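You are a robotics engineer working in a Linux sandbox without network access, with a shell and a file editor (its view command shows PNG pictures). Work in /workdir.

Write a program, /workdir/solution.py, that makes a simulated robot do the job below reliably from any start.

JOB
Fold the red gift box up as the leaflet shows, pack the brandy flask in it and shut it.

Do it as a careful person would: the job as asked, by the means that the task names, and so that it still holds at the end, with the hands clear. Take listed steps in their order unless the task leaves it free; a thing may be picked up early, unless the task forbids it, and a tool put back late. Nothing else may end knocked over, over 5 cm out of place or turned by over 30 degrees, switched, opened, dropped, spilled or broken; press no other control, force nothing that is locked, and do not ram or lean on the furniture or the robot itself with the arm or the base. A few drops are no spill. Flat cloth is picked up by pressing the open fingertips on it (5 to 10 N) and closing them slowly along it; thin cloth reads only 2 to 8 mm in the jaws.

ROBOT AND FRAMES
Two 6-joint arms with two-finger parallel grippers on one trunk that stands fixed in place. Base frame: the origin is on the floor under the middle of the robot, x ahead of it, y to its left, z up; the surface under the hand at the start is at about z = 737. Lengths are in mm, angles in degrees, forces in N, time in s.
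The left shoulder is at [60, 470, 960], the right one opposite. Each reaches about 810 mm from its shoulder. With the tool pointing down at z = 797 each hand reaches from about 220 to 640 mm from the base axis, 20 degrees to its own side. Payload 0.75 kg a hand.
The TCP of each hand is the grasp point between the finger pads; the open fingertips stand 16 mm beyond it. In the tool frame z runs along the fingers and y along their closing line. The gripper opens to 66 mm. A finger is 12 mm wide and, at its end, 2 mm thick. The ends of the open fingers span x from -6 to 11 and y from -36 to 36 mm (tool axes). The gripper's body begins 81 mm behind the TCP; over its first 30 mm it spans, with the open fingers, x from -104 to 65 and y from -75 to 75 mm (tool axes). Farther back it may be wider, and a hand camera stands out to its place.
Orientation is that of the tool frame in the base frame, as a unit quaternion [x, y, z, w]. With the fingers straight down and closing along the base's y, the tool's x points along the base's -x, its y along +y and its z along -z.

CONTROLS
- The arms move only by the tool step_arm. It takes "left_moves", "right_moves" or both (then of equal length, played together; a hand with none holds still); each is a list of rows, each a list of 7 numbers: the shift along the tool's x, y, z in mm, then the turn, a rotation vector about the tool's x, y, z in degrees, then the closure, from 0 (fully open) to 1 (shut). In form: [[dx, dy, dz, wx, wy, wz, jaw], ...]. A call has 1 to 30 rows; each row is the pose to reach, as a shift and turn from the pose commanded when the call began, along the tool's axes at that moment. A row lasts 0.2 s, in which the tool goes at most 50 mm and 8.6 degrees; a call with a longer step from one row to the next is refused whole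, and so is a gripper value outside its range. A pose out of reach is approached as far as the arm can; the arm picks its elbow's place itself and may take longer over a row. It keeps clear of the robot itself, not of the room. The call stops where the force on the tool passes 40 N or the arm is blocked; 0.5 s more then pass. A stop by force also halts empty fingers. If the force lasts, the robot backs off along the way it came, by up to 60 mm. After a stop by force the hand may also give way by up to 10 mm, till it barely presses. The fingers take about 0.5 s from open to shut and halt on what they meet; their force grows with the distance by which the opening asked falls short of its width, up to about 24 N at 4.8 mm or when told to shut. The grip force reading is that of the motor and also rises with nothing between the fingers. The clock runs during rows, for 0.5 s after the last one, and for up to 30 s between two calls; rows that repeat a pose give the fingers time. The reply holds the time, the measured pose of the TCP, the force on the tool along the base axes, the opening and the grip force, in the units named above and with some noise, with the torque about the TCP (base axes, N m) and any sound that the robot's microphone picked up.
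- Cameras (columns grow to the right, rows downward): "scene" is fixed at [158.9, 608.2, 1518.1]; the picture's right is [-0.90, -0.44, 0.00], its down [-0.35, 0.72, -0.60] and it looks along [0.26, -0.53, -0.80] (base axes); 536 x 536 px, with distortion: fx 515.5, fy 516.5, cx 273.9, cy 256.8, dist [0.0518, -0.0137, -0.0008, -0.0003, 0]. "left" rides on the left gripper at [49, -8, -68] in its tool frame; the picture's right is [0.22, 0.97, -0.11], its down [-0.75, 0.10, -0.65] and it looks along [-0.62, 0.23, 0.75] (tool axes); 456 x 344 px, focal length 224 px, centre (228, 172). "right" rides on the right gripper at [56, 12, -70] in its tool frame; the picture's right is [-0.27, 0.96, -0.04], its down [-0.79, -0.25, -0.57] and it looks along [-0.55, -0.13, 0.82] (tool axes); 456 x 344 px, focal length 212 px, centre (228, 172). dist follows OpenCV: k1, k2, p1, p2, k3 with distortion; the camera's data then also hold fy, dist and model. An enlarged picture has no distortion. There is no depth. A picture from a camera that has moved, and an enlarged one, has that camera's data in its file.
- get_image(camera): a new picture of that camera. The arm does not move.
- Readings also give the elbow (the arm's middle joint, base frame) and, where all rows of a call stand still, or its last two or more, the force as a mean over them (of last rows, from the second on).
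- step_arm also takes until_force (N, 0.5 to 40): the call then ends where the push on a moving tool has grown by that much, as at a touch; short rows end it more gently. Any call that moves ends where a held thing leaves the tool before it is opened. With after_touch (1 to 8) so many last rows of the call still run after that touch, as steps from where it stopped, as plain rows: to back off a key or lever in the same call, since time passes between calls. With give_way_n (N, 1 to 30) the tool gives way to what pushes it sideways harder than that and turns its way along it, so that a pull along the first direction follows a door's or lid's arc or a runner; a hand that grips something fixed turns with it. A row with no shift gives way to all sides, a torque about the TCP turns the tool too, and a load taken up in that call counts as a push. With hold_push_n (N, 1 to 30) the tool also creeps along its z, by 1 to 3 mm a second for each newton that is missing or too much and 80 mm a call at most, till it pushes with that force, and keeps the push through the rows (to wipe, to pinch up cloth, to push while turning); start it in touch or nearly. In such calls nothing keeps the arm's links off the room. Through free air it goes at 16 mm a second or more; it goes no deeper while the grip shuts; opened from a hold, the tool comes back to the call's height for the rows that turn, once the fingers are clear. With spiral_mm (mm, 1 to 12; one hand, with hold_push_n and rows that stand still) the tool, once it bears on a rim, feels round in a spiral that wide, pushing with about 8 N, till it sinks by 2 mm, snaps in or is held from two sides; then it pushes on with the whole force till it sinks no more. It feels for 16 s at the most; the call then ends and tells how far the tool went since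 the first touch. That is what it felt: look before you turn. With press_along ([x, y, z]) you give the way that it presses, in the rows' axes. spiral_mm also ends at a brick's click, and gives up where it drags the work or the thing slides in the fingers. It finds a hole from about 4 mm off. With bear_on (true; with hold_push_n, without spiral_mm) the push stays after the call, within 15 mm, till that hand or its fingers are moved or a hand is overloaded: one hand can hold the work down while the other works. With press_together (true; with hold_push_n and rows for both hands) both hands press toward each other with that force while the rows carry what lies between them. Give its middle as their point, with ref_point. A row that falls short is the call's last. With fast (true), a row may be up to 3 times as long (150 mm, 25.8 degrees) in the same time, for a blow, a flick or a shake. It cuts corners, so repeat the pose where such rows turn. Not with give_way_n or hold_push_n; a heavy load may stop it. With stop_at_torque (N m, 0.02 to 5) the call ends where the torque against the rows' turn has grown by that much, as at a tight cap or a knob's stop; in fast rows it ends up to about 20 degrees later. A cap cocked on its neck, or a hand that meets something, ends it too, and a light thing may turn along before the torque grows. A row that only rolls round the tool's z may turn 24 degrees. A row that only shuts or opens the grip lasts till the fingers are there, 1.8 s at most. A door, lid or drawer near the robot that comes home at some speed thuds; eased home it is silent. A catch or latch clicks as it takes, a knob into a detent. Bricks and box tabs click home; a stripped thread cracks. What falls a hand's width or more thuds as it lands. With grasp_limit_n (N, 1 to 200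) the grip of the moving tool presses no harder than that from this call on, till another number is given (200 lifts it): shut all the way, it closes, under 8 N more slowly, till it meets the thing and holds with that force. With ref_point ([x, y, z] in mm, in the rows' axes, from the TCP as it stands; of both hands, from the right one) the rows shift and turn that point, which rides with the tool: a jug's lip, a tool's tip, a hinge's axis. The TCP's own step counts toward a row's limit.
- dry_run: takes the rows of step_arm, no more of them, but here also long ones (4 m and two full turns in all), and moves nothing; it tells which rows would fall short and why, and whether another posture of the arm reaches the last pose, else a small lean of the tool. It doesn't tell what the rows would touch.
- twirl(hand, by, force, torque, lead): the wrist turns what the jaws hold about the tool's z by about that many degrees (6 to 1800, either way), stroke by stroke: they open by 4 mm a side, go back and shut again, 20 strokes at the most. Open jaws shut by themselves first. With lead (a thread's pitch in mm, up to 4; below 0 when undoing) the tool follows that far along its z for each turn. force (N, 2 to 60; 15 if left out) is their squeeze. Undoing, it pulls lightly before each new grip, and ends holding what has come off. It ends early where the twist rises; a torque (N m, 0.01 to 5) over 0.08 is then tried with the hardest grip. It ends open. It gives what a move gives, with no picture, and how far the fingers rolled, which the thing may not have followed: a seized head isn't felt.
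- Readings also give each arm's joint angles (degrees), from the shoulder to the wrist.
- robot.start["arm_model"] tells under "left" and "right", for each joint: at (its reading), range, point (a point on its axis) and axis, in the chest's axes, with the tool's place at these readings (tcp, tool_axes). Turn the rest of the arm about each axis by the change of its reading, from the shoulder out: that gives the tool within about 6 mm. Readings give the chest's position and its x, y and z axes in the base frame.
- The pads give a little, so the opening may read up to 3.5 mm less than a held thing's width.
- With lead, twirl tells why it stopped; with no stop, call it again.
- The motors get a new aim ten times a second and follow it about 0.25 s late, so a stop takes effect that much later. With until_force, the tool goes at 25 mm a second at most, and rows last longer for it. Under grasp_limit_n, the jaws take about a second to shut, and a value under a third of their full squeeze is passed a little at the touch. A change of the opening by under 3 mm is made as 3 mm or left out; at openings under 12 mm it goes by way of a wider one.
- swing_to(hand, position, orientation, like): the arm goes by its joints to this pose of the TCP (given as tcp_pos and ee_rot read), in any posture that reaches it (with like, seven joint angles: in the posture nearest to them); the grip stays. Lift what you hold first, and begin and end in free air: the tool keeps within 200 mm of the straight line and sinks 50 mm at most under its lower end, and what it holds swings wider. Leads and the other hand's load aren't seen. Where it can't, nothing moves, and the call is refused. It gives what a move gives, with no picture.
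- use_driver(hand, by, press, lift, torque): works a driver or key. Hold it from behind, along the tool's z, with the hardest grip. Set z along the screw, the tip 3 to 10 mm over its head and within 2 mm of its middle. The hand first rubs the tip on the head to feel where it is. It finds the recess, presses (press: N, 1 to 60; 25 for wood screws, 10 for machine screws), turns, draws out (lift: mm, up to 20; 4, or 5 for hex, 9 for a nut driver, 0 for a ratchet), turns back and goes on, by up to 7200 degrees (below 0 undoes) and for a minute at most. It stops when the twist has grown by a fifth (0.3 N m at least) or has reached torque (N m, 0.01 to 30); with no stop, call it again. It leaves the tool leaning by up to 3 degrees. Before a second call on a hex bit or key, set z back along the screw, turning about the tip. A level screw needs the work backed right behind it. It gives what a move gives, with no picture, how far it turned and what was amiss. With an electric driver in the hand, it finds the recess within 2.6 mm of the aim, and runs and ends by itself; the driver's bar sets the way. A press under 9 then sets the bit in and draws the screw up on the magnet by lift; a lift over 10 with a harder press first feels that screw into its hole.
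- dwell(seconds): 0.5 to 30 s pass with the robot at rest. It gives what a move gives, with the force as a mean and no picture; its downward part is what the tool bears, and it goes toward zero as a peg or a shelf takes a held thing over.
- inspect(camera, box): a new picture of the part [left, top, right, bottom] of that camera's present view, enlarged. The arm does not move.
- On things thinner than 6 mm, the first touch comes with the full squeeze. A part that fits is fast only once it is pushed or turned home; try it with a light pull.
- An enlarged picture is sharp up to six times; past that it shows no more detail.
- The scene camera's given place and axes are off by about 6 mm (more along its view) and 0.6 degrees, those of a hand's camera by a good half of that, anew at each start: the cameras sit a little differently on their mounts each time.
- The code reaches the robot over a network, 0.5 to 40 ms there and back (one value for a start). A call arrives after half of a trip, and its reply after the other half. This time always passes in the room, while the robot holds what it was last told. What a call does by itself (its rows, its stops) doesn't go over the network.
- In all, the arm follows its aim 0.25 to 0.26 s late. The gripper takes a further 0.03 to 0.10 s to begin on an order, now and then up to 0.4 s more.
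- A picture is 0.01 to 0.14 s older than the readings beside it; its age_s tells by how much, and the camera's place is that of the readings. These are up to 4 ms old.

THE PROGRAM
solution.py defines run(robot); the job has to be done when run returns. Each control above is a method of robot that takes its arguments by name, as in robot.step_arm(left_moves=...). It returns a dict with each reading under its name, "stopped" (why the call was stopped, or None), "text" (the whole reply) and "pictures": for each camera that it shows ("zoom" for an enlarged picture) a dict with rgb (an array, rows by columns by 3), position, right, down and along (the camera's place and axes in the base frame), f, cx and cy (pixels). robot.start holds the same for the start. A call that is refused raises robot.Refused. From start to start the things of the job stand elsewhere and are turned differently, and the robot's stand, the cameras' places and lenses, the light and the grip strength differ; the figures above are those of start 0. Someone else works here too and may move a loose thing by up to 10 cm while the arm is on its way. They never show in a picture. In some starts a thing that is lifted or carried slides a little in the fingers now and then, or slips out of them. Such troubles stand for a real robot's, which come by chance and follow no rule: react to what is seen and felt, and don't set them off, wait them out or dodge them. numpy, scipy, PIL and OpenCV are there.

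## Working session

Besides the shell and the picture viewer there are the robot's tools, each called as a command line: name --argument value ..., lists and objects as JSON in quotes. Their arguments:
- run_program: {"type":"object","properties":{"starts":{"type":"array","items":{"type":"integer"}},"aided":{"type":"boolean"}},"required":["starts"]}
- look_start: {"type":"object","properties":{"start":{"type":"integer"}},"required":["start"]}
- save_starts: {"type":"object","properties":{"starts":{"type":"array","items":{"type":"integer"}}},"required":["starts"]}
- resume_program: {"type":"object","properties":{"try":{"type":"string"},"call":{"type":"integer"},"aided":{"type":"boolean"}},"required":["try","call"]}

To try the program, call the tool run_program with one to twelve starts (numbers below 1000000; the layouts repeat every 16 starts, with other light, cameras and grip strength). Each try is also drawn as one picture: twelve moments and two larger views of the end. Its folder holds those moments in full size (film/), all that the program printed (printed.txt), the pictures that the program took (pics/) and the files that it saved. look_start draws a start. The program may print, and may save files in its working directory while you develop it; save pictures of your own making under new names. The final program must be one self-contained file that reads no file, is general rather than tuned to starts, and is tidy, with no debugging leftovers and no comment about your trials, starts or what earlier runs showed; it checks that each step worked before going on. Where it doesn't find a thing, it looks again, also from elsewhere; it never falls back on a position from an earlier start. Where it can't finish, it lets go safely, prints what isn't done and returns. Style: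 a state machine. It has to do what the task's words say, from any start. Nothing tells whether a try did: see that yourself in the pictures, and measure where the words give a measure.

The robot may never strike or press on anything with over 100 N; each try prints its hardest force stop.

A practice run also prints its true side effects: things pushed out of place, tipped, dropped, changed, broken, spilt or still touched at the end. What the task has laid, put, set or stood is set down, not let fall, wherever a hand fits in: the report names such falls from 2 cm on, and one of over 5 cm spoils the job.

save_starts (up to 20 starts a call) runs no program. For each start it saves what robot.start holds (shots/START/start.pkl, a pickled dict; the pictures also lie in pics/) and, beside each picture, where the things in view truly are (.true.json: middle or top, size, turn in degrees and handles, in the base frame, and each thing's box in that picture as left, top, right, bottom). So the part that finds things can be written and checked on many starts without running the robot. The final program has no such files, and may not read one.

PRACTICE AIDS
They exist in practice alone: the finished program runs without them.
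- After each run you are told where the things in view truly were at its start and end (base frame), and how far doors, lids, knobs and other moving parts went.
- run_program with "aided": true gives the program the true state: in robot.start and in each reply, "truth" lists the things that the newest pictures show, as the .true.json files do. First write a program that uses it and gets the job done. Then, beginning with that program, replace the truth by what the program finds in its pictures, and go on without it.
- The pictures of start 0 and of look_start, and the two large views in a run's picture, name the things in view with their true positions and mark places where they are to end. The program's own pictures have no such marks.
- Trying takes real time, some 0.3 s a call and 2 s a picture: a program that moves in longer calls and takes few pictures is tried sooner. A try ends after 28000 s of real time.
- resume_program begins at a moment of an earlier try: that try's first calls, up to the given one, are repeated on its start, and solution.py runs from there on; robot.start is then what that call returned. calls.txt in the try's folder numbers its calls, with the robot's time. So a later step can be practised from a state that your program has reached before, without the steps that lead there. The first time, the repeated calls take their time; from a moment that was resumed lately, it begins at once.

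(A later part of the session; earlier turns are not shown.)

```bash
cd /workdir && ls && wc -l src/*.py
```

```text
data.txt
dbg
design.py
dev.py
e.py
ed.py
exp.py
fake.py
fake_extra.py
fk.sh
fric.txt
kin.py
lg.sh
lib.py
log.txt
mk.py
model.py
mont.py
old
pics
runs
sh.py
sheet.png
shots
show.sh
solution.py
src
st.sh
start0
t10.py
t11.py
t12.py
t13.py
t14.py
t15.py
t16.py
t17.py
t18.py
t19.py
t20.py
t3.py
t4.py
t9.py
vis0.py
  195 src/a_kin.py
  157 src/b_model.py
  210 src/c_motion.py
  340 src/d_vision.py
  135 src/e_look.py
  405 src/f_fold.py
  150 src/g_plan.py
  333 src/h_job.py
 1925 total
```

```bash
cd /workdir && cat src/h_job.py
```

```text
# ---------------------------------------------------------------- the job

class Job(Planner):
    """The states of the job.  Each does its step, checks it and returns the name of the next state."""

    def __init__(self, robot):
        super().__init__(robot)
        self.state = next(iter(STATES))
        self.visits = dict.fromkeys(STATES, 0)
        self.rolling = None       # where the flat blank is rolled
        self.holder = None        # the hand that holds the front wall
        self.put_down = None      # how to get rid of what the hands carry

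    def require(self, crease, low, high):
        if not low <= self.box.angles[crease] <= high:
            raise Trouble(f'the {crease} crease stands at {self.box.angles[crease]:.0f} degrees')

    def require_unmoved(self, before):
        if norm(self.box.origin - before.origin) > 15 or abs(self.box.yaw - before.yaw) > 8:
            raise Trouble('the box has been moved')

    def hold(self, hand, press=10):
        """Have this hand, or none, hold the box down by its front wall."""
        if self.holder not in (hand, None):
            self.leave_front_wall(self.holder, 20 if self.box.angles['right inner'] > 60 else 40)
            self.rest(self.holder)
            self.holder = None
        if hand is None:
            return
        fresh = self.holder is None
        if fresh:
            self.look(hand, {'front': 50} if 'front' in self.loose else {})
            self.take_front_wall(hand, self.work_place(False))
            self.holder = hand
        height = self.lower_tip(hand)[2] - 2.5
        self.go(hand, [self.wall_grip(91, height, 3), self.wall_grip(91, height, press)])
        if fresh:
            self.look(OTHER[hand])

    def flask_lies_at(self, place):
        return self.flask and norm(self.flask.origin - place.origin) < 15 and abs(wrap(self.flask.yaw - place.yaw)) < 12

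    def pick_flask(self, grip):
        """Come down on the flask, unless it has been moved meanwhile; tell whether it is in the hand."""
        hand, planned = grip.hand, self.flask
        self.look_at_flask(hand)
        if self.flask_lies_at(planned):
            planned = self.flask
            self.rig.travel(**{hand: raised(backed(flask_way(planned, grip, OPEN), 60), 70)})
            self.rig.go(hand, [raised(backed(flask_way(planned, grip, OPEN), 12), 20)], 15)
            self.rig.settle(hand)
            self.glance_at_flask(hand)
            if self.flask_lies_at(planned):
                way = flask_way(self.flask, grip, OPEN)
                self.rig.go(hand, [raised(way, 20), way], 6)
                self.rig.grip(hand, 50, 40, 0, 0)
                if 47 < self.rig.gap(hand) < 59 and self.rig.now(hand).tip[2] < way.tip[2] + 6:
                    self.rig.arms[hand].loaded, self.flask = True, None
                    self.put_down = partial(self.set_flask_down, hand, way)
                    self.carry_flask(hand, [raised(self.rig.aim(hand), 16)])
                    return True
                self.rig.grip(hand, OPEN, OPEN, OPEN)
            self.rig.go(hand, [raised(backed(self.rig.aim(hand), 50), 60)], 15)
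            self.flask = self.flask or planned
            self.look_at_flask(hand)
        self.rest(hand)
        return False

    def carry_flask(self, hand, ways):
        self.rig.go(hand, [way._replace(push=2 * UP) for way in ways], 12)
        if self.rig.gap(hand) < 40:
            raise Trouble('the flask slipped out of the fingers')

    def set_flask_down(self, hand, way, gap=OPEN):
        if self.rig.gap(hand) > 40:
            above = raised(way, max(self.rig.aim(hand).tip[2] - way.tip[2], 6))
            self.carry_flask(hand, [above._replace(gap=0)])
            self.rig.go(hand, [raised(way, 6)._replace(gap=0, push=2 * UP), way._replace(gap=0, push=-UP)], 6)
        self.rig.arms[hand].loaded, self.put_down = False, None
        self.rig.grip(hand, gap, gap, gap)

    def seek_flask(self):
        self.flask = self.flask or find_flask(self.look_round(), self.box.origin[2])
        if self.flask is None:
            raise Trouble('the flask was not found')

    def flask_is_packed(self):
        if self.flask is None:
            return False
        return (np.abs(self.box.local('left', flask_points(self.flask))[:, :2]) < self.box.halves[1::-1] + 4).all()

    def move_flask_aside(self):
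        grip, place = self.parking_move()
        if self.pick_flask(grip):
            goal = flask_way(place, grip, 0)
            self.carry_flask(grip.hand, [raised(goal, 16)])
            self.set_flask_down(grip.hand, goal)
            self.flask = place
            self.rig.go(grip.hand, [raised(backed(flask_way(place, grip, OPEN), 40), 80)], 15)
            self.rest(grip.hand)

    def take_flap(self, hand):
        """Pin the blank with the other hand, see that it has stayed, and pinch its side flap."""
        other, before = OTHER[hand], self.box
        self.press_down(other, self.pin_spot(self.box, other)[0])
        self.look(hand)
        self.require_unmoved(before)
        self.pinch_flap(hand)
        self.withdraw(other)
        self.rig.go(other, [backed(raised(self.rig.aim(other), 50), 70)], 15)

    def nudge_blank(self):
        hand, ways = self.nudge_route()
        self.rig.travel(**{hand: raised(ways[0], 90)})
        self.rig.go(hand, [raised(ways[0], 12)], 15)
        self.rig.go(hand, ways, 6)
        self.rig.go(hand, [raised(blend(ways[-1], ways[-2], .4), 4), raised(ways[-2], 90)._replace(push=0 * UP)])
        self.look(hand)
        self.rest(hand)

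    def lift_off(self, hand):
        """Open the fingers and draw them out, but not toward the robot's frame if that is near."""
        if self.rig.arms[hand].gap < 12:
            self.rig.grip(hand, *[min(self.rig.gap(hand) + 16, OPEN)] * 3)
        aim = self.rig.aim(hand)._replace(push=0 * UP)
        least = aim.tip + [15 - beam_distance(hand_points(*aim[:3])), -np.inf, 0]
        ways = backed(raised(aim, 15), 45), backed(raised(aim, 70), 90)
        self.rig.go(hand, [way._replace(tip=np.maximum(way.tip, least)) for way in ways])

    def let_go(self):
        """Put down what is carried, open the fingers and take both hands away."""
        with suppress(Trouble):
            if self.put_down:
                self.put_down()
        for hand in sorted(HANDS, key=lambda hand: hand == self.holder):
            self.rig.arms[hand].loaded = False
            low = self.rig.now(hand).tip[2] < TABLE_Z + 190
            for step in (self.withdraw, self.lift_off) * int(low) + (self.rest,):
                with suppress(Trouble):
                    step(hand)
        self.holder = self.put_down = None

    def advance(self):
        """Run the present state; after any trouble, let go and take stock before it is tried again."""
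        self.visits[self.state] += 1
        try:
            self.state = STATES[self.state](self)
        except Trouble as trouble:
            print(f'{self.state}: {trouble}')
            self.let_go()
            with suppress(Trouble):
                if self.box:
                    hand = 'left' if self.box.origin[1] > 100 else 'right'
                    self.look(hand, {crease: self.box.angles[crease] for crease in self.loose})
                    self.rest(hand)

    # ------------------------------------------------------------ states

    def find_things(self):
        self.survey()
        self.rolling = self.work_place(True)
        return 'clear the table'

    def clear_table(self):
        self.seek_flask()
        if self.flask_room(self.flask) > 0 and self.packing_grip(self.flask)[0] > 5:
            return 'fetch the blank'
        self.move_flask_aside()
        return 'clear the table'

    def fetch_blank(self):
        hand = max(HANDS, key=lambda hand: self.scoop_ease(self.box, hand))
        if self.scoop_ease(self.box, hand) < 8:
            self.nudge_blank()
            return 'fetch the blank'
        self.take_flap(hand)
        self.rest(OTHER[hand])
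        self.slide_blank(hand, self.slide_route(hand))
        self.look(hand, {hand + ' outer': 7, hand + ' inner': 8})
        return 'raise the long walls'

    def raise_long_walls(self):
        if norm(self.box.origin - self.rolling.origin) > 35 or abs(self.box.yaw) > 8:
            return 'fetch the blank'
        first = min(HANDS, key=self.box.flap_lift)
        self.take_flap(first)
        self.pinch_flap(OTHER[first])
        self.box = self.box.moved(*self.rolling.origin[:2], 0)
        self.put_down = partial(self.lay_blank, self.work_place(False))
        self.roll_blank()
        self.put_down()
        self.put_down = None
        self.rest('left')
        self.look('right', {'front': 42, 'back': 75, 'lid': 2, 'left inner': 10, 'right inner': 10})
        self.require('front', 25, 100)
        self.require('back', 60, 100)
        return 'fold the left ears'

    def fold_ears(self, hand):
        self.hold(OTHER[hand])
        for end, ear in ((-1, hand + ' front ear'), (1, hand + ' back ear')):
            if self.box.angles[ear] < 70:
                self.wipe_ear(hand, end)
                self.look(hand, {ear: 88})
                self.require(ear, 70, 120)
        return 'fold the right ears' if hand == 'left' else 'fold the right side'

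    def fold_side(self, hand):
        self.hold(OTHER[hand])
        locked = ['front', 'back', *(f'{hand} {crease}' for crease in ('outer', 'top', 'inner', 'front ear', 'back ear'))]
        if self.box.angles[hand + ' outer'] < 70:
            self.rig.heard = ''
            if self.box.angles[hand + ' inner'] < 55:
                self.kink_side(hand)
                self.box = self.box.folded({hand + ' outer': 20, hand + ' inner': 80})
            self.raise_side(hand)
        elif 'click' not in self.rig.heard:
            self.straddle_side(hand)
        if 'click' not in self.rig.heard:
            self.roll_side(hand)
            self.latch_side(hand)
        if 'click' not in self.rig.heard:
            raise Trouble(f'the {hand} side wall did not click home')
        self.box = self.box.folded(dict.fromkeys(locked, 90))
        self.look(hand, {hand + ' outer': 90})
        self.require(hand + ' outer', 70, 110)
        self.press_home(hand)
        self.box = self.box.folded(dict.fromkeys(locked, 90))
        self.loose = [crease for crease in self.loose if crease not in locked]
        return 'fold the left side' if hand == 'right' else 'fold the tuck'

    def crease_tuck(self):
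        self.hold('right', 15)
        self.look('left')
        self.fold_tuck('left')
        self.look('left', {'lid': -33, 'tuck': 72})
        self.require('lid', -50, -20)
        self.require('tuck', 55, 100)
        return 'fold the left wing'

    def crease_wing(self, hand):
        self.hold(OTHER[hand], 15)
        self.twist_wing(hand)
        self.look(hand, {hand + ' wing': 58})
        self.require(hand + ' wing', 42, 90)
        return 'fold the right wing' if hand == 'left' else 'pack the flask'

    def pack_flask(self):
        self.hold(None)
        self.seek_flask()
        if self.flask_is_packed():
            return 'guide the wings in'
        ease, grip = self.packing_grip(self.flask)
        if ease < 0:
            self.move_flask_aside()
        elif self.pick_flask(grip):
            def over(x, y, z, gap=0):
                place = Place(self.box.origin + self.box.side_axes('right') @ [x, y, CARD + z], self.box.yaw + 90 - grip.flip)
                return flask_way(place, grip, gap)

            h = self.box.size[2]
            self.carry_flask('right', [over(-25, 240, 16)])
            self.put_down = partial(self.set_flask_down, 'right', over(-25, 240, -CARD))
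            self.look('left')
            self.rest('left')
            self.carry_flask('right', [over(-25, 200, h + 22), over(-25, 0, h + 22), over(-8, 0, h + 5)])
            self.rig.settle('right')
            self.carry_flask('right', [over(0, 0, 12)])
            self.set_flask_down('right', over(1, 0, 0), 60)
            self.rig.go('right', [over(-8, 0, h + 10, 60)])
            self.flask = Place(self.box.origin, self.box.yaw + 90 - grip.flip)
            self.glance_at_flask('right')
            self.rig.go('right', [over(-40, 30, 100, 60), over(-40, 200, 130, 60)], 15)
        return 'pack the flask'

    def tuck_wings(self):
        self.look('right')
        self.guide_wings()
        self.require('lid', 44, 70)
        self.set_lid()
        self.rest('left')
        self.look('right', {'lid': 46, 'left wing': 86, 'right wing': 86})
        self.require('lid', 36, 95)
        return 'shut the lid'

    def shut_box(self):
        if self.box.angles['lid'] < 36:
            return 'guide the wings in'
        hand = 'right' if self.box.yaw > 0 else 'left'
        self.back_up(OTHER[hand])
        self.look(hand)
        self.ready(hand, tool(-90, 22, 180), 30, (-40, 120, 170))
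        if self.box.angles['lid'] < 68:
            self.insert_tuck(hand)
        self.press_lid(hand)
        self.withdraw(OTHER[hand], (15, 15, 20), (10, 150, 80))
        self.rest(*HANDS)
        self.box = self.box.folded({'tuck': 88, 'left wing': 88, 'right wing': 88})
        self.look('right', {'lid': 90})
        self.require('lid', 85, 100)
        return None


STATES = {'find the things': Job.find_things,
          'clear the table': Job.clear_table,
          'fetch the blank': Job.fetch_blank,
          'raise the long walls': Job.raise_long_walls,
          'fold the left ears': lambda job: job.fold_ears('left'),
          'fold the right ears': lambda job: job.fold_ears('right'),
          'fold the right side': lambda job: job.fold_side('right'),
          'fold the left side': lambda job: job.fold_side('left'),
          'fold the tuck': Job.crease_tuck,
          'fold the left wing': lambda job: job.crease_wing('left'),
          'fold the right wing': lambda job: job.crease_wing('right'),
          'pack the flask': Job.pack_flask,
          'guide the wings in': Job.tuck_wings,
          'shut the lid': Job.shut_box}

MOST_VISITS = 5


def run(robot):
    job = Job(robot)
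    try:
        while job.state and job.visits[job.state] < MOST_VISITS:
            job.advance()
    finally:
        job.let_go()
    if job.state:
        names = list(STATES)
        print('Not done:', ', '.join(names[names.index(job.state):]))
    else:
        print('The flask is packed and the box is shut.')
```

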